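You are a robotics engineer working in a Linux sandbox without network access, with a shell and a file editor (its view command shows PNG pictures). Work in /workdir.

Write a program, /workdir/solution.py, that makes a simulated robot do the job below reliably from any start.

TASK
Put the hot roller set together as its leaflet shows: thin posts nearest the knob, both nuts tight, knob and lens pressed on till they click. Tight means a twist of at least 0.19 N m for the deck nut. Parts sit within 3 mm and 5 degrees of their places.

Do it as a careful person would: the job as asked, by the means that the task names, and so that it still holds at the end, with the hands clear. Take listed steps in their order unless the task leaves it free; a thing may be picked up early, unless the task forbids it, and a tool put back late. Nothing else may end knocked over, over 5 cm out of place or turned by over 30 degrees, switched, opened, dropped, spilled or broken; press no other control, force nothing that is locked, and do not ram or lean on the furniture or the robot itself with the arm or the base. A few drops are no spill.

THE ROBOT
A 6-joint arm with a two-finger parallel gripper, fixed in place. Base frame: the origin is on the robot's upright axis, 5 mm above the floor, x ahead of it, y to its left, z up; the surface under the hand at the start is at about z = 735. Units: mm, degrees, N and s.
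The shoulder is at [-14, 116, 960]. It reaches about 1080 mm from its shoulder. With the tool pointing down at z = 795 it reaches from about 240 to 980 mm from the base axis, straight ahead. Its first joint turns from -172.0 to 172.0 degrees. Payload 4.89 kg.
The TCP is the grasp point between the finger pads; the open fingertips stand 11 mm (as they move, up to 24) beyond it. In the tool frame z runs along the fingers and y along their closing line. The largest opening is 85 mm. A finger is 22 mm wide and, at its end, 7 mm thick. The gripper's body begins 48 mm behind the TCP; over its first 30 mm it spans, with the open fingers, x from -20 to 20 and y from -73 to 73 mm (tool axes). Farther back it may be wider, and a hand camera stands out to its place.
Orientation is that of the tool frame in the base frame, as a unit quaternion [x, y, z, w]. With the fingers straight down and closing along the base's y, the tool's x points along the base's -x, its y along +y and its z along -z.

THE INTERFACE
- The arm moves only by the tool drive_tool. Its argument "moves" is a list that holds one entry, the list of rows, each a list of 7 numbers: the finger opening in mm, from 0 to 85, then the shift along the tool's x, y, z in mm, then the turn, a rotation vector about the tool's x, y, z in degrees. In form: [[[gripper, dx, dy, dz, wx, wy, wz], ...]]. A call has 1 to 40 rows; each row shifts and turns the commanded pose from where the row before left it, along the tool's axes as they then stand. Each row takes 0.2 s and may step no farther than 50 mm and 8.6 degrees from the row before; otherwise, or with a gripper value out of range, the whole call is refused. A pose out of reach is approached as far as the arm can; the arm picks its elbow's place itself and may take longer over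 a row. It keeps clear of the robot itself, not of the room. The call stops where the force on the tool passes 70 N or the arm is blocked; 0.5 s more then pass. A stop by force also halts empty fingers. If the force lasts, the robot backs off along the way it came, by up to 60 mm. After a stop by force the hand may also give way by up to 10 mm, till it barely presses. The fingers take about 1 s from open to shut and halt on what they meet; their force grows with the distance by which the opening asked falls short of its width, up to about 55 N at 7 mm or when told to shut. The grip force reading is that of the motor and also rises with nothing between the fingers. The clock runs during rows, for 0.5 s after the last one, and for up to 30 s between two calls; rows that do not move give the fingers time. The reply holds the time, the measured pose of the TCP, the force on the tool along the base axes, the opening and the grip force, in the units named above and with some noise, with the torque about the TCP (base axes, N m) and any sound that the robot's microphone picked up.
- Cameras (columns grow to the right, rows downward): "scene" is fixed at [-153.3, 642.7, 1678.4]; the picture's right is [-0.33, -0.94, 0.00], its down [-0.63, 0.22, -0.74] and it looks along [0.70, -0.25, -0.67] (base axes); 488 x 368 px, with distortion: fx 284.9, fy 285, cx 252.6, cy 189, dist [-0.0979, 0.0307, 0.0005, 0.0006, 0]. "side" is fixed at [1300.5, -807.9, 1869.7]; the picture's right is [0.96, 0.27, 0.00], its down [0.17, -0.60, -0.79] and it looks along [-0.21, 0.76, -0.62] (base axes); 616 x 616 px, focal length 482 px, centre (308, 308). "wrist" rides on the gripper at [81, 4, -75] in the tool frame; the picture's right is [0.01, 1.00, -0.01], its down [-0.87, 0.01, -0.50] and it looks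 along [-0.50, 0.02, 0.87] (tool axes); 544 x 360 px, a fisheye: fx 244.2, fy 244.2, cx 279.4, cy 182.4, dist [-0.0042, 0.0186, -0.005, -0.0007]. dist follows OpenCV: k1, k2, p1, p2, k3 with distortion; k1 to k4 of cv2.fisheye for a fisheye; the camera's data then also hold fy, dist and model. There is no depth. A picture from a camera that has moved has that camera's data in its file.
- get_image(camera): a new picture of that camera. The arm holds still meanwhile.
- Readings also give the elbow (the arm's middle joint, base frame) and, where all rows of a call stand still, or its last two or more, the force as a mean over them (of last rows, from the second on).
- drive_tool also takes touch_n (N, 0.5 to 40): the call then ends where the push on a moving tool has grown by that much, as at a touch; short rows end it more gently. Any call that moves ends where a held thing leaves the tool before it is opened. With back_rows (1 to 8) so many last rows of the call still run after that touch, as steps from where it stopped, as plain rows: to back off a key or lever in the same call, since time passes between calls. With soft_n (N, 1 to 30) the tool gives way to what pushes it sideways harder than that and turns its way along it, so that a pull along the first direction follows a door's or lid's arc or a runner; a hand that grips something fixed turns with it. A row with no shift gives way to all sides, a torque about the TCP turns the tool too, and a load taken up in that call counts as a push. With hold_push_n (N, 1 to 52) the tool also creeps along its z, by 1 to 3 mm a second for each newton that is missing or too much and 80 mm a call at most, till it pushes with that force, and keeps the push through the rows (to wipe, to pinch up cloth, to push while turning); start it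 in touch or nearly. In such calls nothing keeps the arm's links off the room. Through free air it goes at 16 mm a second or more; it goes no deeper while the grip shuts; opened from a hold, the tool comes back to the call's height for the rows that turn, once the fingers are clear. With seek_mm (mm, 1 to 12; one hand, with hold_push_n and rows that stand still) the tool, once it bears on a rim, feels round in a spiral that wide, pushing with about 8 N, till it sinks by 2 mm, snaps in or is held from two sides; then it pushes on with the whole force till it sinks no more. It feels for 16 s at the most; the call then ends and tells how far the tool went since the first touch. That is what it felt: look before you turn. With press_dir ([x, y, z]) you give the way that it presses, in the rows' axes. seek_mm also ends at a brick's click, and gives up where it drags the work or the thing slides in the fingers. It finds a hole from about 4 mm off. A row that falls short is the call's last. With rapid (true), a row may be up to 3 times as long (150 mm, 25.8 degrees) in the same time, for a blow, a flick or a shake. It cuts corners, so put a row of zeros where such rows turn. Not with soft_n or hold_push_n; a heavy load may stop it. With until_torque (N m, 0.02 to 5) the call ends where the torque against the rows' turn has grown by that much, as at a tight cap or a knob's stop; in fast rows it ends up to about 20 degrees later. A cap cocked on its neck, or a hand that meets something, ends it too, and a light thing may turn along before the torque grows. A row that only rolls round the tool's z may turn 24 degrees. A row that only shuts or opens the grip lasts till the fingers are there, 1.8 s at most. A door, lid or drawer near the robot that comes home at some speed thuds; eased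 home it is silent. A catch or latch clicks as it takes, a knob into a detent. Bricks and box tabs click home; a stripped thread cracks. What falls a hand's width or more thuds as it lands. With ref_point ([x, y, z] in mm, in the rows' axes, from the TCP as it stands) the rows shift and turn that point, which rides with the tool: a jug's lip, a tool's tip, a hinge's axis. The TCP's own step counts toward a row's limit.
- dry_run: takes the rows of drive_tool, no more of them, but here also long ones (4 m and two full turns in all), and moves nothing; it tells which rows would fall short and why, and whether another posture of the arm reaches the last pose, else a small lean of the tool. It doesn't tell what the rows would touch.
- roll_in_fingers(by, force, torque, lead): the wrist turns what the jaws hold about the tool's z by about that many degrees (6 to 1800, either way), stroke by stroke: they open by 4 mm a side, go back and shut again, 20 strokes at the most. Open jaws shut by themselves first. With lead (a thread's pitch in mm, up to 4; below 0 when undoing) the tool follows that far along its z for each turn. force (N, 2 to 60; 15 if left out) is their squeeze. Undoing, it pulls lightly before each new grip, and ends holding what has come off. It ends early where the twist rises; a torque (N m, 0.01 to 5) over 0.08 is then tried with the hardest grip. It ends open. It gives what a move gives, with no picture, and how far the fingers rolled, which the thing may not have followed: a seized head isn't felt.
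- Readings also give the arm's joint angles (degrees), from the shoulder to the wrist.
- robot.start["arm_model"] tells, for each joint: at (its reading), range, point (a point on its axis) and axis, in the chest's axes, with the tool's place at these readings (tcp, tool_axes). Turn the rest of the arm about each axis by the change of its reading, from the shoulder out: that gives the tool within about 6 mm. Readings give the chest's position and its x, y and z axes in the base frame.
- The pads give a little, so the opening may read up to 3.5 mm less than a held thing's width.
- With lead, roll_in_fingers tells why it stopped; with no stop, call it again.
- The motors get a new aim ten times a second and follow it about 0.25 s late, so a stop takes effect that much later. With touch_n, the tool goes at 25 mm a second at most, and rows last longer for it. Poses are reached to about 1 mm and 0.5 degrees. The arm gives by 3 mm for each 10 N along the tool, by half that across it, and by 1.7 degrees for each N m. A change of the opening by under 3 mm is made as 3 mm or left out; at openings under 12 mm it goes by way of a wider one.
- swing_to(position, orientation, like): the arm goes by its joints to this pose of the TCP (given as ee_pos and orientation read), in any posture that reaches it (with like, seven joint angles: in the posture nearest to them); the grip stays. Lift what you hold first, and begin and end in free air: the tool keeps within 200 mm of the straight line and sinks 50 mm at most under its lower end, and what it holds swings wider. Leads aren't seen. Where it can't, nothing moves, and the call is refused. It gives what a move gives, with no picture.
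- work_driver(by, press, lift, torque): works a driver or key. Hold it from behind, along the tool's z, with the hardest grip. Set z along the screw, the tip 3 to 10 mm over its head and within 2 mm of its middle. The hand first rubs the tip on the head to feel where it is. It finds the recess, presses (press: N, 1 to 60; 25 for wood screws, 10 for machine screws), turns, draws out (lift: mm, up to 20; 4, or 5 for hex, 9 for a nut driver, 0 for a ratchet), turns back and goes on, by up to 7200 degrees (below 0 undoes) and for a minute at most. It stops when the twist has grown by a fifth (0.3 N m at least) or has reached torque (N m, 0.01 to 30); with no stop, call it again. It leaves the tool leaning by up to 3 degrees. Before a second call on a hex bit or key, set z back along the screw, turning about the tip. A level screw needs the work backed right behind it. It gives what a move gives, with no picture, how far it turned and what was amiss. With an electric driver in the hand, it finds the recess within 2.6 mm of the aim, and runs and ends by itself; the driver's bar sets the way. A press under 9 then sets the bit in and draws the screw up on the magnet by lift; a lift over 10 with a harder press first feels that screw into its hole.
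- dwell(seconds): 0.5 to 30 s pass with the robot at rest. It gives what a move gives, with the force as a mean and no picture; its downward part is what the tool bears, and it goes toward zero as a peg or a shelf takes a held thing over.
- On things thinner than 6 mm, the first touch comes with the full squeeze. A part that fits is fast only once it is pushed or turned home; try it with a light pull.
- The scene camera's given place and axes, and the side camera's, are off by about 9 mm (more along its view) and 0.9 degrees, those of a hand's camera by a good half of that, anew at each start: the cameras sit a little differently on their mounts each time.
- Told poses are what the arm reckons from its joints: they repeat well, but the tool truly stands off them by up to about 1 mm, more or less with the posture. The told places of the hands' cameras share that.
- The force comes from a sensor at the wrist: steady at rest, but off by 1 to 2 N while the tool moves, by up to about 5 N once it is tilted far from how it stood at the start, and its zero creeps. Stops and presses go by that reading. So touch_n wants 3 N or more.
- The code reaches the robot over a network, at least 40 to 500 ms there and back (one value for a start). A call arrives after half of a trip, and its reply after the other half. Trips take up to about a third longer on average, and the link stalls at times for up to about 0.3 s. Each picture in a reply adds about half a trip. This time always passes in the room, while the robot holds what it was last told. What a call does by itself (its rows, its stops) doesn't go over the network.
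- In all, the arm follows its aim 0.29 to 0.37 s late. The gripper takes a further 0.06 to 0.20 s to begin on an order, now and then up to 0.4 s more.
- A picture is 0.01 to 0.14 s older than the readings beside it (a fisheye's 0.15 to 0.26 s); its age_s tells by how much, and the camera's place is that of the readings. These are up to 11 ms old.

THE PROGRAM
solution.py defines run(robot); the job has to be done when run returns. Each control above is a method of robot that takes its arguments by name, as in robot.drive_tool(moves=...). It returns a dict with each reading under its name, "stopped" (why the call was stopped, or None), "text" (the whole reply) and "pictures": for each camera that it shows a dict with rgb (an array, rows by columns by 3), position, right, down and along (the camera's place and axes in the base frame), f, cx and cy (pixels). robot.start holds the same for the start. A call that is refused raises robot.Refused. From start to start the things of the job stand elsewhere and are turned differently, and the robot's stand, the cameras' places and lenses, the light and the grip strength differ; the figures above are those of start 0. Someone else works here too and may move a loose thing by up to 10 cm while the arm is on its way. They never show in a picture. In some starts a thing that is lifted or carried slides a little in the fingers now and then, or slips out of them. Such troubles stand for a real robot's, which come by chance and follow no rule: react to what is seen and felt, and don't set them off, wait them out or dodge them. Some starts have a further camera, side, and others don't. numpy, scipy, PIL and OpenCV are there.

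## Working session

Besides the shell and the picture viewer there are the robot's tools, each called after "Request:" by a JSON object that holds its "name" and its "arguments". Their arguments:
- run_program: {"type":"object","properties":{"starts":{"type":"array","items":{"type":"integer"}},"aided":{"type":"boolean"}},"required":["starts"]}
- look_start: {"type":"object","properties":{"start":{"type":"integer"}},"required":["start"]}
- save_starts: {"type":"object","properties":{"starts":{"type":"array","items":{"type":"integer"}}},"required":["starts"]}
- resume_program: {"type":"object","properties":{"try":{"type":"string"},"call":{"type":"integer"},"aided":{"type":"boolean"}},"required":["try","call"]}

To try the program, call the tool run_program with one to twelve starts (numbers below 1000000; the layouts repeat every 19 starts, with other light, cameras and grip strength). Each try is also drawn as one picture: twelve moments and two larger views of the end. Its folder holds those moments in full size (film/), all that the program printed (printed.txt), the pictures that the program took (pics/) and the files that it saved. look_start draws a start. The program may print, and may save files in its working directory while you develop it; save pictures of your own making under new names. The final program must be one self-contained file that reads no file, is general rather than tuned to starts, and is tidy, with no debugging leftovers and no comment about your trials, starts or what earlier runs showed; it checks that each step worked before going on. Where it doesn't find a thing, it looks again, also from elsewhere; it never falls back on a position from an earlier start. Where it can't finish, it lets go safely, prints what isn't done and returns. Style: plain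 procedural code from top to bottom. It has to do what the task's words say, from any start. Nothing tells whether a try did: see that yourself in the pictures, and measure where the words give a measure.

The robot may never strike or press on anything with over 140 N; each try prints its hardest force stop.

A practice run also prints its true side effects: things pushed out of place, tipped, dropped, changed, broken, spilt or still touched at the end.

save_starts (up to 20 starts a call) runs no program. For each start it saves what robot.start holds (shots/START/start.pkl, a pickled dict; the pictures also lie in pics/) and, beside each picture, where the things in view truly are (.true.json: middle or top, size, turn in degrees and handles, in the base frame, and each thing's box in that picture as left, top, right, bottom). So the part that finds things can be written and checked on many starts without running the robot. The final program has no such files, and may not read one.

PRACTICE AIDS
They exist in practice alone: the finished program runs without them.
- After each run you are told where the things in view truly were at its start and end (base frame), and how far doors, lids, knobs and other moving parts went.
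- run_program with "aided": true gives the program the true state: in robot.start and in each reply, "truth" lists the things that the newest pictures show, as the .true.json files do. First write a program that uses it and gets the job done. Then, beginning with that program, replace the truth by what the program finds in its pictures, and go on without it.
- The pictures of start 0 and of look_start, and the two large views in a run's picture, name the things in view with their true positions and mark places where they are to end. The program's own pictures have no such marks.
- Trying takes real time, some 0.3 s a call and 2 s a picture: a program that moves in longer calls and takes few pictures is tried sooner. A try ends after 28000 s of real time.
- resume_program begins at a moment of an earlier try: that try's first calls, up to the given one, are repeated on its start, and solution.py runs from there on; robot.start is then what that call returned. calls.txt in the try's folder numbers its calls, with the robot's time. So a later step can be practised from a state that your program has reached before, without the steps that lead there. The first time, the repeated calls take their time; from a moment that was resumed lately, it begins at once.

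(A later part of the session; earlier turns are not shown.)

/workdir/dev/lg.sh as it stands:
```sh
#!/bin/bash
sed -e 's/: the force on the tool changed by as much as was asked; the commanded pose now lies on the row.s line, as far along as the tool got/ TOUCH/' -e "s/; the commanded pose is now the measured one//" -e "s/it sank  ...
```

```bash
cd /workdir; for s in 13 14 15 16 17 18; do echo == $s; bash dev/lg.sh 012_start$s | grep -E 'FORCED|TROUBLE|STOPPED|LEFT|identify|way round|lowered|INSPECT|Error|line|cpu' | cut -c1-190 | head -40; done
```

```text
== 13
[30 85s] FORCED DROP lens 2
[33 92s] TROUBLE the lens slipped
[50 122s] identify lens fill 0.613 sure 0.555 tilt 95.181 low -0.106 [424.49 287.62 754.51] [((0.56), 100), ((0.54), 90), ((0.51), 110), ((0.5), 100), ((0.44), 10)]
[50 122s] way round lens 53.845 pick lean 14.819 put lean -20.0 ((16.053925233494514), (29.053925233494514))
[61 150s] lowered lens 0.652 low 0.603 tilt 90.198
[63 154s] way round lens 50.763 pick lean 0.268 put lean 0.0 ((16.053925233494514), (29.053925233494514))
[74 174s] lowered lens -0.367 low -0.373 tilt 90.102
[76 178s] way round lens 50.712 pick lean 0.135 put lean 0.0 ((16.053925233494514), (29.053925233494514))
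[87 199s] lowered lens -0.464 low -0.471 tilt 90.073
[89 203s] way round lens 50.777 pick lean 0.255 put lean 0.0 ((16.053925233494514), (29.053925233494514))
[100 224s] lowered lens -0.404 low -0.429 tilt 90.353
[102 228s] way round lens 50.741 pick lean 0.354 put lean 0.0 ((16.053925233494514), (29.053925233494514))
[113 248s] lowered lens -0.145 low -0.149 tilt 90.029
[115 252s] way round lens 50.781 pick lean 0.273 put lean 0.0 ((16.053925233494514), (29.053925233494514))
[126 272s] lowered lens 1.116 low 1.092 tilt 90.342
[128 276s] way round lens 50.782 pick lean 0.38 put lean 0.0 ((16.053925233494514), (29.053925233494514))
[139 296s] lowered lens -0.171 low -0.211 tilt 89.725
[141 300s] way round lens 50.756 pick lean 0.328 put lean 0.0 ((16.053925233494514), (29.053925233494514))
[152 320s] lowered lens -0.34 low -0.403 tilt 89.499
[154 325s] STOPPED gave up on the lens
[155 326s] LEFT ['lens', 'knob', 'thin heater', 'medium heater', 'thick heater', 'deck', 'nut', 'large roller', 'medium roller', 'small roller', 'lid']
[155 326s] cpu 46.235
== 14
[30 88s] FORCED DROP lens 2
[33 96s] TROUBLE the lens slipped
[50 126s] identify lens fill 0.542 sure 0.741 tilt 136.981 low -0.189 [264.5 385.65 751.78] [((0.74), 140), ((0.73), 140), ((0.7), 40), ((0.52), 20), ((0.51), 20)]
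[50 126s] TROUBLE the fingers can't get at the lens
[60 147s] TROUBLE the fingers can't get at the lens
[69 165s] TROUBLE the fingers can't get at the lens
[78 183s] TROUBLE the fingers can't get at the lens
[87 200s] TROUBLE the fingers can't get at the lens
[96 221s] TROUBLE the fingers can't get at the lens
[105 238s] TROUBLE the fingers can't get at the lens
[114 255s] TROUBLE the fingers can't get at the lens
[114 255s] STOPPED gave up on the lens
[115 258s] LEFT ['lens', 'knob', 'thin heater', 'medium heater', 'thick heater', 'deck', 'nut', 'large roller', 'medium roller', 'small roller', 'lid']
[115 258s] cpu 44.933
== 15
[30 85s] FORCED DROP lens 4
[33 93s] TROUBLE the lens slipped
[50 125s] identify lens fill 0.482 sure 0.712 tilt 0.812 low -0.381 [654.7 -92.91 752.45] [((0.71), 0), ((0.52), 180), ((0.51), 180), ((0.51), 20), ((0.45), 30)]
[50 125s] TROUBLE the fingers can't get at the lens
[60 148s] TROUBLE the fingers can't get at the lens
[69 168s] TROUBLE the fingers can't get at the lens
[78 189s] TROUBLE the fingers can't get at the lens
[87 209s] TROUBLE the fingers can't get at the lens
[96 230s] TROUBLE the fingers can't get at the lens
[105 250s] TROUBLE the fingers can't get at the lens
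[114 270s] TROUBLE the fingers can't get at the lens
[114 270s] STOPPED gave up on the lens
[115 274s] LEFT ['lens', 'knob', 'thin heater', 'medium heater', 'thick heater', 'deck', 'nut', 'large roller', 'medium roller', 'small roller', 'lid']
[115 274s] cpu 53.025
== 16
[30 81s] FORCED DROP lens 8
[33 89s] TROUBLE the lens slipped
[50 119s] identify lens fill 0.476 sure 0.636 tilt 91.154 low 0.036 [576.48 223.91 750.33] [((0.64), 90), ((0.63), 90), ((0.49), 10), ((0.45), 140), ((0.44), 130)]
[50 119s] way round lens 15.035 pick lean 36.154 put lean -55.0 ((14.846926220707983), (27.846926220707985))
[61 145s] lowered lens -0.056 low 2.492 tilt 0.215
[82 188s] INSPECT lens 0.71 [0.11 0.02 0.62] 0.3 
[94 211s] INSPECT lens 0.64 [-0.02 -0.1 -0.58] 0.1 
[101 231s] FORCED DROP knob 3
[104 238s] TROUBLE the knob slipped
[121 264s] identify knob fill 0.462 sure 0.685 tilt 179.792 low 0.071 [380.61 443.71 751.38] [((0.69), 180), ((0.68), 0), ((0.35), 40), ((0.33), 50), ((0.29), 140)]
[121 264s] way round knob 58.532 pick lean 34.896 put lean -55.0 ((24.364186618597717), (37.364186618597714))
[132 297s] lowered knob 0.479 low 0.389 tilt 90.128
[134 300s] way round knob 49.877 pick lean 0.409 put lean 0.0 ((24.364186618597717), (37.364186618597714))
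[145 322s] lowered knob 0.297 low 0.256 tilt 89.725
[147 326s] way round knob 49.158 pick lean 0.303 put lean 0.0 ((24.364186618597717), (37.364186618597714))
[158 343s] lowered knob 0.578 low 0.581 tilt 90.079
[160 347s] way round knob 49.104 pick lean 0.081 put lean 0.0 ((24.364186618597717), (37.364186618597714))
[171 366s] lowered knob -0.048 low -0.102 tilt 89.732
[173 369s] way round knob 49.136 pick lean 0.281 put lean 0.0 ((24.364186618597717), (37.364186618597714))
[183 385s] lowered knob 5.165 low 5.159 tilt 89.892
[185 389s] way round knob 49.147 pick lean 0.195 put lean 0.0 ((24.364186618597717), (37.364186618597714))
[196 407s] lowered knob 1.362 low 1.332 tilt 89.763
[198 411s] way round knob 49.185 pick lean 0.346 put lean 0.0 ((24.364186618597717), (37.364186618597714))
[209 429s] lowered knob 0.741 low 0.736 tilt 89.864
[211 432s] way round knob 49.117 pick lean 0.148 put lean 0.0 ((24.364186618597717), (37.364186618597714))
[222 451s] lowered knob 0.076 low 0.069 tilt 89.943
[224 455s] STOPPED gave up on the knob
[225 456s] LEFT ['knob', 'thin heater', 'medium heater', 'thick heater', 'deck', 'nut', 'large roller', 'medium roller', 'small roller', 'lid']
[225 456s] cpu 73.471
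== 17
[30 85s] FORCED DROP lens 4
[33 93s] TROUBLE the lens slipped
[50 122s] identify lens fill 0.49 sure 0.768 tilt 2.275 low -0.129 [ 51.63 764.04 747.77] [((0.77), 0), ((0.61), 180), ((0.6), 180), ((0.45), 30), ((0.44), 40)]
[67 164s] INSPECT lens 0.64 [-0.39 0. 0.62] 0.3 
[79 189s] INSPECT lens 0.66 [-0.25 -0.01 0.21] 0.2 
[86 208s] FORCED DROP knob 1
[89 215s] TROUBLE the knob slipped
[106 245s] identify knob fill 0.421 sure 0.71 tilt 84.883 low -0.598 [402.16 773.34 752.38] [((0.71), 80), ((0.7), 80), ((0.65), 100), ((0.65), 90), ((0.49), 100)]
[106 245s] way round knob 52.196 pick lean 5.117 put lean -0.0 ((25.121654970742096), (38.1216549707421))
[117 279s] lowered knob 0.157 low 0.15 tilt 90.044
[119 283s] way round knob 20.968 pick lean 35.044 put lean 48.0 ((25.121654970742096), (38.1216549707421))
[130 310s] lowered knob -2.23 low -2.161 tilt 6.845
[153 363s] INSPECT knob 0.88 [ 0.09 -0.39 1.55] 1.1 
[170 396s] INSPECT thin heater 0.71 [-0.1 -0.07 0.89] 0.1 ERR[0.34 0.4 1.8 ] -0.3 truetilt 0
[177 411s] FORCED DROP medium heater 3
[180 419s] TROUBLE the medium heater slipped
[206 471s] INSPECT medium heater 0.75 [-0.42 0.19 0.57] 0.3 ERR[-0.52 0.52 1.48] -0.2 truetilt 0
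[223 502s] INSPECT thick heater 0.77 [-0.32 0.04 0.58] 0.3 ERR[-0.53 0.52 1.48] -0.1 truetilt 0
[240 537s] INSPECT deck 0.87 [-0.37 -0.46 0.52] 0.2 ERR[-0.82 0.66 1.56] -0.1 truetilt 0
[247 563s] FORCED DROP nut 5
[250 571s] TROUBLE the nut slipped
[267 601s] identify nut fill 0.684 sure 0.761 tilt 0.257 low 31.371 [340.69 576.32 778.53] ERR[247.69 145.32 32.53] truetilt 0 [((0.76), 0), ((0.46), 180), ((0.45), 180), ((0.36), 160), ((0.
[300 674s] TROUBLE the nut did not go into its place
[305 686s] lowered nut -0.811 low -0.834 tilt 0.467
[348 774s] TROUBLE the nut did not go into its place
[353 786s] lowered nut -0.161 low -0.157 tilt 0.066
[396 874s] TROUBLE the nut did not go into its place
[401 886s] lowered nut 0.043 low 0.005 tilt 0.289
[444 975s] TROUBLE the nut did not go into its place
[449 987s] lowered nut -0.386 low -0.409 tilt 0.214
[492 1077s] TROUBLE the nut did not go into its place
[497 1089s] lowered nut 0.082 low 0.069 tilt 0.166
[540 1179s] TROUBLE the nut did not go into its place
[545 1192s] lowered nut -0.229 low -0.215 tilt 0.445
[588 1284s] TROUBLE the nut did not go into its place
[593 1296s] lowered nut 0.199 low 0.142 tilt 0.401
[636 1386s] TROUBLE the nut did not go into its place
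[636 1386s] STOPPED gave up on the nut
[641 1398s] lowered nut -0.119 low -0.142 tilt 0.323
[643 1402s] LEFT ['nut', 'large roller', 'medium roller', 'small roller', 'lid']
== 18
[30 79s] FORCED DROP lens 1
[33 86s] TROUBLE the lens slipped
[50 117s] identify lens fill 0.438 sure 0.607 tilt 91.58 low 0.358 [154.97 839.03 756.75] [((0.61), 90), ((0.6), 90), ((0.51), 110), ((0.48), 100), ((0.48), 30)]
[50 117s] way round lens 84.107 pick lean 1.58 put lean 0.0 ((14.777781163559009), (27.77778116355901))
[61 145s] lowered lens 0.025 low 0.025 tilt 90.183
[63 149s] way round lens 17.123 pick lean 35.184 put lean -55.0 ((14.408336634470034), (27.408336634470032))
[74 175s] lowered lens -0.051 low 1.453 tilt 0.428
[95 217s] INSPECT lens 0.67 [-0.25 -0.13 3.17] 0.4 
[103 232s] INSPECT lens 0.66 [-0.2 -0.07 -0.05] 0.1 
[110 250s] FORCED DROP knob 1
[113 257s] TROUBLE the knob slipped
[130 282s] identify lid fill 0.568 sure 0.072 tilt 171.016 low 16.735 [504.68 604.69 809.4 ] ERR[ 163.68 -429.31 17.4 ] -23.5 truetilt 0 [((0.07), 170), ((0.05), 180), ((0.05), 170), ((0.04)
[138 297s] identify lid fill 0.581 sure 0.166 tilt 118.33 low -49.579 [437.54 549.2 805.19] ERR[ 96.54 -484.8 13.19] -9.2 truetilt 0 [((0.17), 120), ((0.1), 160), ((0.08), 120), ((0.07), 60)
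[146 312s] identify lid fill 0.442 sure 0.139 tilt 142.613 low 49.199 [402.99 704.8 876.74] ERR[ 61.99 -329.2 84.74] -20.3 truetilt 0 [((0.14), 140), ((0.12), 130), ((0.1), 90), ((0.09), 80)
[154 326s] identify knob fill 0.549 sure 0.816 tilt 0.897 low -0.82 [248.01 574.72 756.67] [((0.82), 0), ((0.81), 0), ((0.77), 0), ((0.63), 180), ((0.43), 170)]
[173 365s] INSPECT knob 0.89 [-0.04 -0.53 2.42] 1.1 
[181 380s] INSPECT knob 0.88 [-0.01 -0.45 0.63] 0.9 
[198 409s] INSPECT thin heater 0.73 [-0.28 0.31 0.3 ] 0.2 ERR[-0.29 -0.19 -0.13] -0.2 truetilt 0
[205 424s] TROUBLE the medium heater slipped
[231 471s] INSPECT medium heater 0.76 [0.08 0.29 0.13] 0.4 ERR[-0.04 0.7 -0.3 ] -0.0 truetilt 0
[248 502s] INSPECT thick heater 0.75 [0.45 0.01 0.4 ] 0.3 ERR[ 0.34 -0.03 -0.03] -0.2 truetilt 0
[255 515s] FORCED DROP deck 15
[258 525s] TROUBLE the deck slipped
[275 554s] identify deck fill 0.65 sure 0.77 tilt 19.376 low -0.604 [479.68 486.88 794.74] ERR[ 0.68 -0.12 -0.26] 0.4 truetilt 19 [((0.77), 20), ((0.61), 20)]
[292 586s] INSPECT deck 0.88 [ 0.15 -0.51 0.17] 0.0 ERR[-0.3 0.64 0.28] -0.3 truetilt 0
[299 606s] FORCED DROP nut 5
[302 614s] TROUBLE the nut slipped
[319 643s] identify nut fill 0.628 sure 0.795 tilt 0.389 low -0.592 [306.4 747.08 755.47] ERR[273.4 100.08 -0.53] truetilt 0 [((0.79), 0), ((0.46), 180), ((0.37), 40), ((0.36), 40), ((0.35),
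[336 678s] INSPECT nut 0.67 [-0.24 0.04 5.45] 0.4 ERR[325.94 79.01 35.03] truetilt 0
[343 691s] FORCED DROP large roller 0
[346 698s] TROUBLE the large roller slipped
[363 725s] identify large roller fill 0.572 sure 0.81 tilt 90.146 low -0.127 [693.38 445.37 764.45] ERR[ 0.38 0.37 -0.55] truetilt 90 [((0.81), 90), ((0.14), 40)]
[363 725s] way round large roller 12.09 pick lean 34.854 put lean 55.0 ((31.402784972562895), (44.4027849725629))
[374 756s] lowered large roller -0.384 low -0.372 tilt 0.353
[393 790s] INSPECT large roller 0.77 [ 0.28 0.45 -0.55] 0.3 ERR[-0.26 0.52 -0.99] truetilt 0
[400 802s] FORCED DROP medium roller 0
[403 809s] TROUBLE the medium roller slipped
[420 837s] identify medium roller fill 0.572 sure 0.822 tilt 89.959 low -0.185 [628.42 543.43 761.84] ERR[ 0.42 0.43 -0.16] truetilt 90 [((0.82), 90), ((0.45), 80)]
[420 837s] way round medium roller 15.913 pick lean 34.959 put lean -55.0 ((25.861117036228265), (38.861117036228265))
[430 860s] TROUBLE the medium roller slipped
```

```bash
cd /workdir && bash dev/lg.sh 012_start13 | awk -F'[][ ]' '$2>=50 && $2<=100' | cut -c1-230; echo; bash dev/lg.sh 012_start17 | awk -F'[][ ]' '$2>=117 && $2<=155 || $2>=267 && $2<=300' | cut -c1-200
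```

```text
[50 122s] identify lens fill 0.613 sure 0.555 tilt 95.181 low -0.106 [424.49 287.62 754.51] [((0.56), 100), ((0.54), 90), ((0.51), 110), ((0.5), 100), ((0.44), 10)]
[50 122s] plan lens 7 inf None
[50 122s] way round lens 53.845 pick lean 14.819 put lean -20.0 ((16.053925233494514), (29.053925233494514))
[52 130s] relocate lens 0.52 [ 0.04 -0.32 -0.42 -0.41 -0. -0.04] 
[54 135s] > {'touch_n': 6} F [0.1, -1.1, 0.6] M [0.2, -0.01, 0.01] open 29.3 
[55 137s] gripped 16.1 16.054 [-0.44 0.4 -0.06 -0.04 0. -0.06]
[57 140s] held lens 0.39 [ 0.47 0.37 0.65 -0.01 -0.04 0.31] tilt 95.31 0.39
[60 148s] > {'touch_n': 4} F [0.0, -1.0, 0.9] M [0.17, -0.03, 0.0] open 16.1 
[61 150s] > {'touch_n': 3} F [0.0, -0.9, 1.2] M [0.17, -0.08, 0.02] open 16.1 stopped in row 6 TOUCH
[61 150s] lowered lens 0.652 low 0.603 tilt 90.198
[63 154s] plan lens 7 inf None
[63 154s] way round lens 50.763 pick lean 0.268 put lean 0.0 ((16.053925233494514), (29.053925233494514))
[65 156s] relocate lens 0.64 [-0. 0.24 0.24 0.01 0. 0. ] 
[67 161s] > {'touch_n': 6} F [0.2, -0.7, 0.3] M [0.12, 0.04, 0.01] open 29.7 
[68 164s] gripped 16.1 16.054 [ 0.47 0.72 -0.38 -0.07 -0.13 -0.03]
[70 166s] held lens 0.6 [-0.65 1.07 -0.42 -0.01 -0.49 0.45] tilt 90.67 0.6
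[73 172s] > {'touch_n': 4} F [-0.5, -1.1, 0.6] M [0.17, -0.08, 0.02] open 16.1 
[74 174s] > {'touch_n': 3} F [-0.6, -0.8, 2.9] M [0.08, 0.0, -0.01] open 16.1 stops so far: 1, the hardest at 70 N | stopped in row 6: the force on the tool passed its limit at 70 N (the readings are from after the stop)
[74 174s] lowered lens -0.367 low -0.373 tilt 90.102
[76 178s] plan lens 7 inf None
[76 178s] way round lens 50.712 pick lean 0.135 put lean 0.0 ((16.053925233494514), (29.053925233494514))
[78 181s] relocate lens 0.6 [ 0. -0.07 -0.38 0.65 -0. 0. ] 
[80 186s] > {'touch_n': 6} F [-0.4, -0.6, 0.3] M [0.12, -0.07, -0.01] open 29.7 stops so far: 1, the hardest at 70 N
[81 188s] gripped 16.1 16.054 [ 0.07 -0.54 -0.69 0.31 0. -0.16]
[83 191s] held lens 0.74 [ 0.47 0.21 -0.12 -0. -0.22 0.03] tilt 90.3 0.74
[86 197s] > {'touch_n': 4} F [-0.4, -0.6, -0.1] M [0.09, -0.05, 0.01] open 16.1 stops so far: 1, the hardest at 70 N
[87 199s] > {'touch_n': 3} F [-0.2, -0.6, 1.2] M [0.1, -0.02, 0.01] open 16.1 stops so far: 1, the hardest at 70 N | stopped in row 6 TOUCH
[87 199s] lowered lens -0.464 low -0.471 tilt 90.073
[89 203s] plan lens 7 inf None
[89 203s] way round lens 50.777 pick lean 0.255 put lean 0.0 ((16.053925233494514), (29.053925233494514))
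[91 206s] relocate lens 0.6 [-0. 0.82 -0.56 0.12 0. 0. ] 
[93 211s] > {'touch_n': 6} F [-0.1, -0.8, 0.7] M [0.15, -0.02, 0.03] open 28.8 stops so far: 1, the hardest at 70 N
[94 213s] gripped 16.1 16.054 [ 0.18 0.12 -0.49 -0.07 -0.41 -0.31]
[96 216s] held lens 0.63 [ 0.06 0.65 0.11 -0. -0.5 0.33] tilt 90.61 0.63
[99 222s] > {'touch_n': 4} F [0.0, -1.1, 0.1] M [0.19, -0.01, 0.0] open 16.1 stops so far: 1, the hardest at 70 N
[100 224s] > {'touch_n': 3} F [0.0, -1.6, 0.5] M [0.24, -0.01, 0.01] open 16.1 stops so far: 1, the hardest at 70 N | stopped in row 6 TOUCH
[100 224s] lowered lens -0.404 low -0.429 tilt 90.353

[117 279s] > {'touch_n': 3} F [0.7, 0.0, 0.7] M [0.01, 0.06, 0.01] open 25.1 stopped in row 6 TOUCH
[117 279s] lowered knob 0.157 low 0.15 tilt 90.044
[119 283s] plan knob 9 inf None
[119 283s] way round knob 20.968 pick lean 35.044 put lean 48.0 ((25.121654970742096), (38.1216549707421))
[121 287s] relocate knob 0.68 [ 0. 0.14 -1.24 0.7 0. 0. ] 
[123 292s] > {'touch_n': 6} F [-0.8, -0.4, 0.5] M [-0.06, -0.1, -0.05] open 38.4 
[124 294s] gripped 25.1 25.122 [-0.83 -0.09 -0.21 -0.13 0.13 -0.13]
[126 296s] held knob 0.77 [-0.36 0.02 -0.21 -0.01 0.29 0.48] tilt 90.48 0.77
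[129 308s] > {'touch_n': 4} F [-0.4, -1.8, 0.0] M [0.13, -0.06, 0.22] open 25.1 
[130 310s] > {'touch_n': 3} F [0.5, -1.1, 0.5] M [0.07, -0.02, 0.2] open 25.1 stopped in row 7 TOUCH
[130 310s] lowered knob -2.23 low -2.161 tilt 6.845
[132 315s] plan knob 177 15.345 ((0.0), (13.000000000000004))
[134 329s] relocate knob 0.85 [-0.93 0.01 -0.11 0. -0. 0. ] 
[136 334s] > {'touch_n': 6} F [0.2, 0.1, 0.9] M [-0.04, -0.01, 0.04] open 38.4 
[137 336s] gripped 25.1 25.122 [ 0.29 0.51 0.14 -0.44 0.02 0.05]
[139 339s] held knob 0.8 [ 0.03 0.22 -0.31 0.01 -7.04 0.05] tilt 0.28 0.69
[141 343s] held knob 0.79 [-0.11 0.16 0.07 0.01 0.05 0.05] tilt 0.12 0.79
[143 345s] held knob 0.8 [-0.06 0.02 0.1 0.01 0.07 0.05] tilt 0.17 0.8
[143 345s] case 0.69 [0.06 0.52 0. 0. 0. 0.06] ERR[0.02 0.96 0.3 ] -0.4 truetilt 0
[145 348s] > {'touch_n': 4} F [1.0, 0.2, 0.7] M [-0.05, 0.09, 0.02] open 25.1 stopped in row 4 TOUCH
[145 348s] touch 8.972
[146 350s] > {'hold_push_n': 7, 'press_dir': [-0.122, -0.007, 0.992]} F [-0.41, -0.59, 6.56] M [-0.11, 0.15, 0.02] open 25.1 
[147 351s] pushed 8.972
[148 356s] > {'hold_push_n': 8, 'seek_mm': 3, 'press_dir': [-0.122, -0.007, 0.992]} F [-0.18, -0.66, 6.82] M [-0.01, -0.01, 0.0] open 25.1 went: [-2.0, -2.1, -8.7] | heard: snap | stopped in row 4: SA
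[149 356s] sought 0.368
[153 363s] INSPECT knob 0.88 [ 0.09 -0.39 1.55] 1.1 
[153 363s] plan thin heater 671 6.327 ((0.0), (13.0))
[155 369s] relocate thin heater 0.78 [ 0.04 -1.48 0. 0. 0. 0.17] ERR[-0.63 -0.12 1.17] -0.4 truetilt 0
[267 601s] identify nut fill 0.684 sure 0.761 tilt 0.257 low 31.371 [340.69 576.32 778.53] ERR[247.69 145.32 32.53] truetilt 0 [((0.76), 0), ((0.46), 180), ((0.45), 180), ((0.36), 160), ((0.36), 40)]
[267 601s] plan nut 138 15.974 ((0.0), (13.0))
[269 616s] relocate nut 0.77 [ 0.43 -0.1 0. 0. 0. -0. ] ERR[247.62 144.89 32.53] truetilt 0
[271 621s] > {'touch_n': 6} F [-0.2, -0.9, 0.0] M [0.09, -0.06, 0.03] open 39.1 
[272 623s] gripped 26.4 26.495 [ 0.45 -0.58 -0.01 0.34 0.2 0.01]
[274 625s] held nut 0.58 [-0.42 -0.83 -0.46 -0.01 -0.05 0.06] tilt 0.27 ERR[248.41 144.92 115.4 ] truetilt 0 0.58
[276 630s] held nut 0.62 [-0.15 -0.33 -0.03 -0.01 0.27 0.04] tilt 0.36 ERR[280.78 183.16 115.05] truetilt 0 0.62
[278 632s] held nut 0.63 [-0.06 -0.03 0.09 -0.01 -0.05 0. ] tilt 0.32 ERR[280.66 182.25 61.28] truetilt 0 0.63
[280 636s] > {'touch_n': 4} F [0.1, -0.4, 0.0] M [0.06, 0.05, 0.03] open 26.4 stopped in row 6 TOUCH
[280 636s] touch 3.023
[281 637s] > {'hold_push_n': 7} F [-0.93, -1.61, 6.28] M [-0.01, 0.08, 0.03] open 26.4 
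[282 638s] pushed 3.023
[283 644s] > {'hold_push_n': 8, 'seek_mm': 3} F [-0.14, -1.16, 7.61] M [-0.03, -0.04, 0.05] open 26.4 went: [-0.2, -0.5, 0.0] | stopped in row 4: SANK
[284 645s] sought 5.131
[286 646s] held nut 0.54 [-0.17 0.17 0.03 -0. 0.19 -0.03] tilt 0.44 ERR[279.35 182.08 61.36] truetilt 0 0.54
[288 650s] > {'touch_n': 4} F [-0.3, -0.3, 0.9] M [0.03, 0.01, 0.03] open 26.4 stopped in row 7 TOUCH
[288 650s] touch 2.596
[289 652s] > {'hold_push_n': 7} F [-0.85, -1.36, 5.92] M [-0.03, 0.03, 0.03] open 26.4 
[290 653s] pushed 2.596
[291 658s] > {'hold_push_n': 8, 'seek_mm': 3} F [-0.35, -1.3, 8.38] M [0.0, -0.05, 0.0] open 26.4 went: [-0.1, -0.4, 0.0] | stopped in row 4: SANK
[292 659s] sought 4.905
[294 660s] held nut 0.63 [-0.98 -0. 0.93 -0.01 -0.19 0. ] tilt 0.17 ERR[278.91 182.48 61.21] truetilt 0 0.6
[296 664s] > {'touch_n': 4} F [-0.5, -0.3, 0.0] M [0.13, -0.01, 0.03] open 26.4 stopped in row 4 TOUCH
[296 664s] touch 10.058
[297 665s] > {'hold_push_n': 7} F [-2.41, 1.06, 2.14] M [0.07, 0.11, 0.04] open 26.4 
[298 666s] pushed 6.379
[299 673s] > {'hold_push_n': 8, 'seek_mm': 3} F [-1.88, -0.34, 6.91] M [-0.02, 0.08, 0.03] open 26.4 went: [-0.2, -0.4, 0.0] | stopped in row 4: SANK
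[300 674s] sought 3.779
[300 674s] TROUBLE the nut did not go into its place
```

```bash
cd /workdir && bash dev/lg.sh 012_start18 | awk -F'[][ ]' '$2>=113 && $2<=125 || $2>=420' | grep -v "touch_n" | cut -c1-180
```

```text
[113 257s] TROUBLE the knob slipped
[122 269s] relocate medium roller 0.89 [-0.67 1.98 0. 0. 0. 0. ] ERR[-0.42 1.95 0.01] truetilt 0
[122 269s] relocate nut 0.81 [-0.43 0.6 0. 0. 0. 0. ] ERR[-0.68 0.99 0.02] truetilt 0
[122 269s] relocate lid 0.03 [ 3.86 -0.41 0. 0. 0. 0.56] ERR[-47.26 -84.24 -0.79] 0.3 truetilt 0
[122 269s] clues lid [([462., 645., 774.]), 0.72), ([417., 530., 784.]), 0.7), ([427., 755., 774.]), 0.68)]
[420 837s] identify medium roller fill 0.572 sure 0.822 tilt 89.959 low -0.185 [628.42 543.43 761.84] ERR[ 0.42 0.43 -0.16] truetilt 90 [((0.82), 90), ((0.45), 80)]
[420 837s] plan medium roller 20 inf None
[420 837s] way round medium roller 15.913 pick lean 34.959 put lean -55.0 ((25.861117036228265), (38.861117036228265))
[422 843s] relocate medium roller 0.79 [-0. 0.29 -0.05 0.15 0. -0. ] ERR[ 0.28 0.26 -0.16] truetilt 90
[425 850s] gripped 26.1 25.861 [-0.32 -0.24 -0.13 -0.16 -0.18 -0.08]
[427 852s] held medium roller 0.66 [-0.12 -0.18 0.35 0. -0.5 0.19] tilt 90.61 ERR[ 0.84 -0.18 -0.6 ] truetilt 90 0.66
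[429 858s] > {} F [-0.5, -1.3, 0.8] M [0.01, -0.13, -0.15] open 0.0 stopped in row 7: the held thing left the tool
[430 860s] TROUBLE the medium roller slipped
[440 877s] relocate small roller 0.83 [-0.81 -0.12 0. 0. 0. 0. ] ERR[0.13 1.18 0.01] truetilt 0
[440 877s] clues medium roller [([557., 330., 764.]), 0.67)]
[448 891s] identify medium roller fill 0.58 sure 0.819 tilt 89.861 low -0.148 [559.87 330.02 761.77] ERR[-0.13 0.02 -0.23] truetilt 90 [((0.82), 90)]
[448 891s] plan medium roller 239 6.341 ((0.0), (13.0))
[450 899s] relocate medium roller 0.84 [-0.17 -0.12 0. 0. 0. 0. ] ERR[-0.04 -0.04 0.01] truetilt 0
[453 905s] gripped 25.5 25.861 [ 0.65 0.28 0.19 -0.06 -0.15 -0.13]
[455 907s] held medium roller 0.75 [-0.6 0.21 1.02 0.02 1.18 -0.07] tilt 1.17 ERR[ 0.3 0.72 -0.88] truetilt 0 0.73
[457 910s] held medium roller 0.74 [-0.28 -0.12 0.26 0.04 -0.34 0.01] tilt 0.5 ERR[ 1. 0.76 -0.81] truetilt 1 0.73
[459 912s] held medium roller 0.74 [-0.2 0.1 -2.8 0. 0.49 -0.03] tilt 0.59 ERR[ 0.9 1.58 -1.28] truetilt 1 0.74
[461 918s] touch -1.204
[465 924s] INSPECT medium roller 0.78 [ 0.09 -0.04 -0.54] 0.2 ERR[ 0.18 0.31 -0.97] truetilt 0
[465 924s] plan small roller 191 15.709 ((0.0), (13.0))
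[467 931s] relocate small roller 0.81 [0.22 0.49 0. 0. 0. 0. ] ERR[0.27 0.29 0.01] truetilt 0
[470 938s] gripped 20.3 20.319 [ 0.76 -0.47 -0.13 0.06 -0.15 -0.33]
[472 940s] held small roller 0.77 [-0.17 -0.54 0.65 0.04 0.18 0.05] tilt 0.65 ERR[-0.28 -0.07 -0.17] truetilt 0 0.77
[472 940s] FORCED DROP small roller 6
[475 947s] TROUBLE the small roller slipped
[484 961s] relocate nut 0.81 [-1.45 0.55 0. 0. 0. 0. ] ERR[-1.24 0.78 0.02] truetilt 0
[484 961s] relocate lid 0.66 [-0.58 -0.3 0. 0. 0. 0.01] ERR[ 0.21 1.35 -0.79] -0.1 truetilt 0
[484 961s] clues small roller [([468., 575., 789.]), 0.63)]
[492 974s] identify small roller fill 0.573 sure 0.767 tilt 90.029 low 29.514 [469.12 574.93 788.22] ERR[ 0.12 -0.07 -0.78] truetilt 90 [((0.77), 90), ((0.76), 90), ((0.75), 90), (
[492 974s] plan small roller 14 inf None
[492 974s] way round small roller 18.354 pick lean 35.029 put lean -55.0 ((20.31944909989364), (33.31944909989364))
[494 982s] relocate small roller 0.73 [ 0. -0.24 -0.66 -0.13 0. -0. ] ERR[-0. 0.6 -0.78] truetilt 90
[497 989s] gripped 19.7 20.319 [ 0.34 -0.17 0.23 0.05 0.11 0.28]
[499 991s] held small roller 0.66 [-0.14 -0.16 0.25 -0. 0.4 -0.19] tilt 89.66 ERR[ 0.13 1.23 -0.62] truetilt 90 0.66
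[500 998s] > {} F [-0.7, -0.8, 0.8] M [-0.06, -0.1, -0.09] open 0.0 heard: thud | stopped in row 31: the held thing left the tool
[501 1000s] TROUBLE the small roller slipped
[510 1015s] clues small roller [([523., 511., 759.]), 0.65), ([903., 256., 844.]), 0.12)]
[518 1029s] identify small roller fill 0.595 sure 0.796 tilt 90.055 low 0.152 [525.15 509.57 759.04] ERR[0.15 0.57 0.04] truetilt 90 [((0.8), 90), ((0.79), 90)]
[518 1029s] plan small roller 22 inf None
[518 1029s] way round small roller 12.801 pick lean 35.055 put lean 55.0 ((20.31944909989364), (33.31944909989364))
[520 1034s] relocate small roller 0.77 [ 0. -0.27 -0.01 0.11 0. 0. ] ERR[-0.08 0.34 0.04] truetilt 90
[523 1040s] gripped 20.0 20.319 [-0.48 -0.04 0.27 -0.16 0.08 0.28]
[525 1042s] held small roller 0.86 [ 0.45 -0.09 0.03 -0.01 -0.23 0.59] tilt 89.74 ERR[ 0.06 -0.09 -0.6 ] truetilt 90 0.86
[529 1056s] lowered small roller -0.436 low -0.416 tilt 0.425
[531 1060s] plan small roller 241 6.548 ((0.0), (13.0))
[533 1067s] relocate small roller 0.85 [-0.15 0.08 0. 0. 0. 0. ] 
[536 1073s] gripped 20.3 20.319 [0.13 0.54 0.07 0.11 0.04 0.23]
[538 1075s] held small roller 0.76 [-0.31 0.47 1.01 0. 0.31 -0.01] tilt 0.45 0.76
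[540 1078s] held small roller 0.75 [-0.07 -0.14 0.09 -0.01 0.03 0.01] tilt 0.23 0.75
[542 1080s] held small roller 0.73 [-0.22 0.03 0.2 -0.02 0.07 0. ] tilt 0.34 0.73
[544 1085s] touch -0.947
[548 1091s] INSPECT small roller 0.78 [ 0.11 0.09 -0.81] 0.4 
[548 1091s] plan lid 2 inf None
[548 1091s] way round lid 11.692 pick lean 45.0 put lean 45.0 ((26.230561565317238), (39.23056156531724))
[550 1095s] relocate lid 0.66 [-0.73 -0.84 0. 0. 0. -0.21] 
[553 1101s] gripped 27.3 26.231 [-0.26 0.39 0.77 -0.34 -0.09 0.17]
[555 1103s] held lid 0.61 [-0.06 0.75 -0.09 -0.13 0.12 0.06] tilt 0.23 0.61
[559 1115s] lowered lid 1.226 low 0.732 tilt 0.501
[561 1119s] plan lid 243 5.489 ((8.537736562175269e-07), (13.0))
[563 1123s] relocate lid 0.73 [ 0.29 -0.24 -0. 0. -0. 0.16] 
[566 1128s] gripped 27.5 26.231 [-0.18 -0.05 -0.4 -0.11 0.34 0.15]
[568 1131s] held lid 0.75 [ 0.23 0.48 1.26 -0.09 0.22 0.03] tilt 0.46 0.75
[568 1131s] FORCED DROP lid 7
[571 1139s] TROUBLE the lid slipped
[580 1151s] relocate nut 0.78 [ 0.61 -0.6 0. 0. 0. 0. ] 
[580 1151s] clues lid [([431., 638., 854.]), 0.65), ([376., 548., 784.]), 0.47), ([281., 664., 784.]), 0.4)]
[588 1165s] identify lid fill 0.531 sure 0.267 tilt 10.854 low 18.964 [432.76 643. 829.73] [((0.27), 10), ((0.21), 10), ((0.2), 30), ((0.2), 20), ((0.18), 20)]
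[596 1179s] identify lid fill 0.428 sure 0.102 tilt 88.704 low -87.049 [411.41 556.34 772.77] [((0.1), 90), ((0.08), 100), ((0.08), 70), ((0.07), 100), ((0.06), 70)]
[604 1193s] identify lid fill 0.337 sure 0.115 tilt 75.352 low -74.223 [330.31 655.29 772.84] [((0.11), 80), ((0.09), 70), ((0.09), 20), ((0.05), 70), ((0.04), 60)]
[628 1230s] clues lid [([428., 641., 864.]), 0.73), ([403., 506., 784.]), 0.61), ([363., 571., 784.]), 0.57)]
[636 1250s] identify lid fill 0.524 sure 0.702 tilt 5.809 low 29.065 [427.45 641.81 828.9 ] [((0.7), 10), ((0.34), 10), ((0.18), 30), ((0.1), 140), ((0.07), 130)]
[636 1250s] plan lid 221 7.89 ((8.537736562175269e-07), (13.0))
[638 1257s] relocate lid 0.7 [ 0.25 0.21 -0.02 -0. -0. -0.05] 
[641 1264s] gripped 27.5 26.231 [-0.36 -0.08 0.05 0.24 -0.38 -0.03]
[642 1265s] > {} F [0.3, -0.8, -0.7] M [0.14, 0.02, 0.0] open 0.0 stopped in row 5: the held thing left the tool
[643 1267s] TROUBLE the lid slipped
[652 1280s] relocate nut 0.8 [-0.05 0.2 0. 0. 0. 0. ] 
[652 1280s] clues lid [([430., 638., 854.]), 0.67), ([380., 548., 784.]), 0.4), ([285., 663., 784.]), 0.39)]
[660 1293s] identify lid fill 0.541 sure 0.734 tilt 6.057 low 29.018 [425.83 639.29 828.55] [((0.73), 10), ((0.31), 20), ((0.25), 10), ((0.23), 20), ((0.21), 0)]
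[660 1293s] plan lid 220 7.91 ((0.0), (13.0))
[662 1301s] relocate lid 0.71 [ 0.08 -0.05 -0.01 -0.01 0. -0.09] 
[665 1307s] gripped 27.5 26.231 [-0.31 -0.21 -0.03 0.12 0.15 0.42]
[666 1309s] > {} F [0.2, -0.7, -0.7] M [0.1, 0.02, -0.01] open 0.0 stopped in row 6: the held thing left the tool
[667 1310s] TROUBLE the lid slipped
[676 1324s] relocate nut 0.79 [-0.3 -0.05 0. 0. 0. 0. ] 
[676 1324s] clues lid [([414., 645., 844.]), 0.61), ([379., 550., 784.]), 0.43), ([284., 665., 784.]), 0.38)]
[684 1337s] identify lid fill 0.489 sure 0.316 tilt 12.417 low 10.495 [418.31 649.85 822.19] [((0.32), 10), ((0.31), 10), ((0.29), 10), ((0.26), 0), ((0.19), 20)]
[692 1351s] identify lid fill 0.307 sure 0.113 tilt 83.367 low -84.12 [428.76 538.73 776.25] [((0.11), 80), ((0.1), 80), ((0.09), 120), ((0.09), 80), ((0.06), 90)]
[700 1365s] identify lid fill 0.465 sure 0.089 tilt 76.738 low -86.46 [321.82 660.87 775.5 ] [((0.09), 80), ((0.07), 70), ((0.07), 60), ((0.06), 80), ((0.05), 70)]
[724 1402s] clues lid [([413., 646., 854.]), 0.76), ([403., 506., 784.]), 0.61), ([328., 611., 784.]), 0.58)]
[732 1422s] identify lid fill 0.481 sure 0.689 tilt 0.287 low 28.8 [411.37 646.53 820.5 ] [((0.69), 0), ((0.24), 20), ((0.24), 0), ((0.22), 20), ((0.21), 10)]
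[732 1422s] plan lid 218 5.461 ((0.0), (13.0))
[734 1429s] relocate lid 0.76 [ 0.08 -0.12 0. -0. -0. 0.31] 
[737 1435s] gripped 27.5 26.231 [ 0.18 -0.71 -0. 0.08 -0.37 -0.13]
[739 1437s] held lid 0.67 [ 0.02 -0.63 0.14 0.19 0. 0.31] tilt 0.05 0.67
[741 1439s] held lid 0.7 [-0.2 0.04 0.01 0.06 0.09 -0.06] tilt 0.05 0.7
[743 1441s] held lid 0.72 [ 0.03 -0.01 0.01 0.03 -0.05 0.02] tilt 0.07 0.72
[745 1447s] touch -0.42
[749 1452s] INSPECT lid 0.78 [0.01 0.47 0.39] 0.3 
[750 1454s] LEFT []
[750 1454s] cpu 210.351
```

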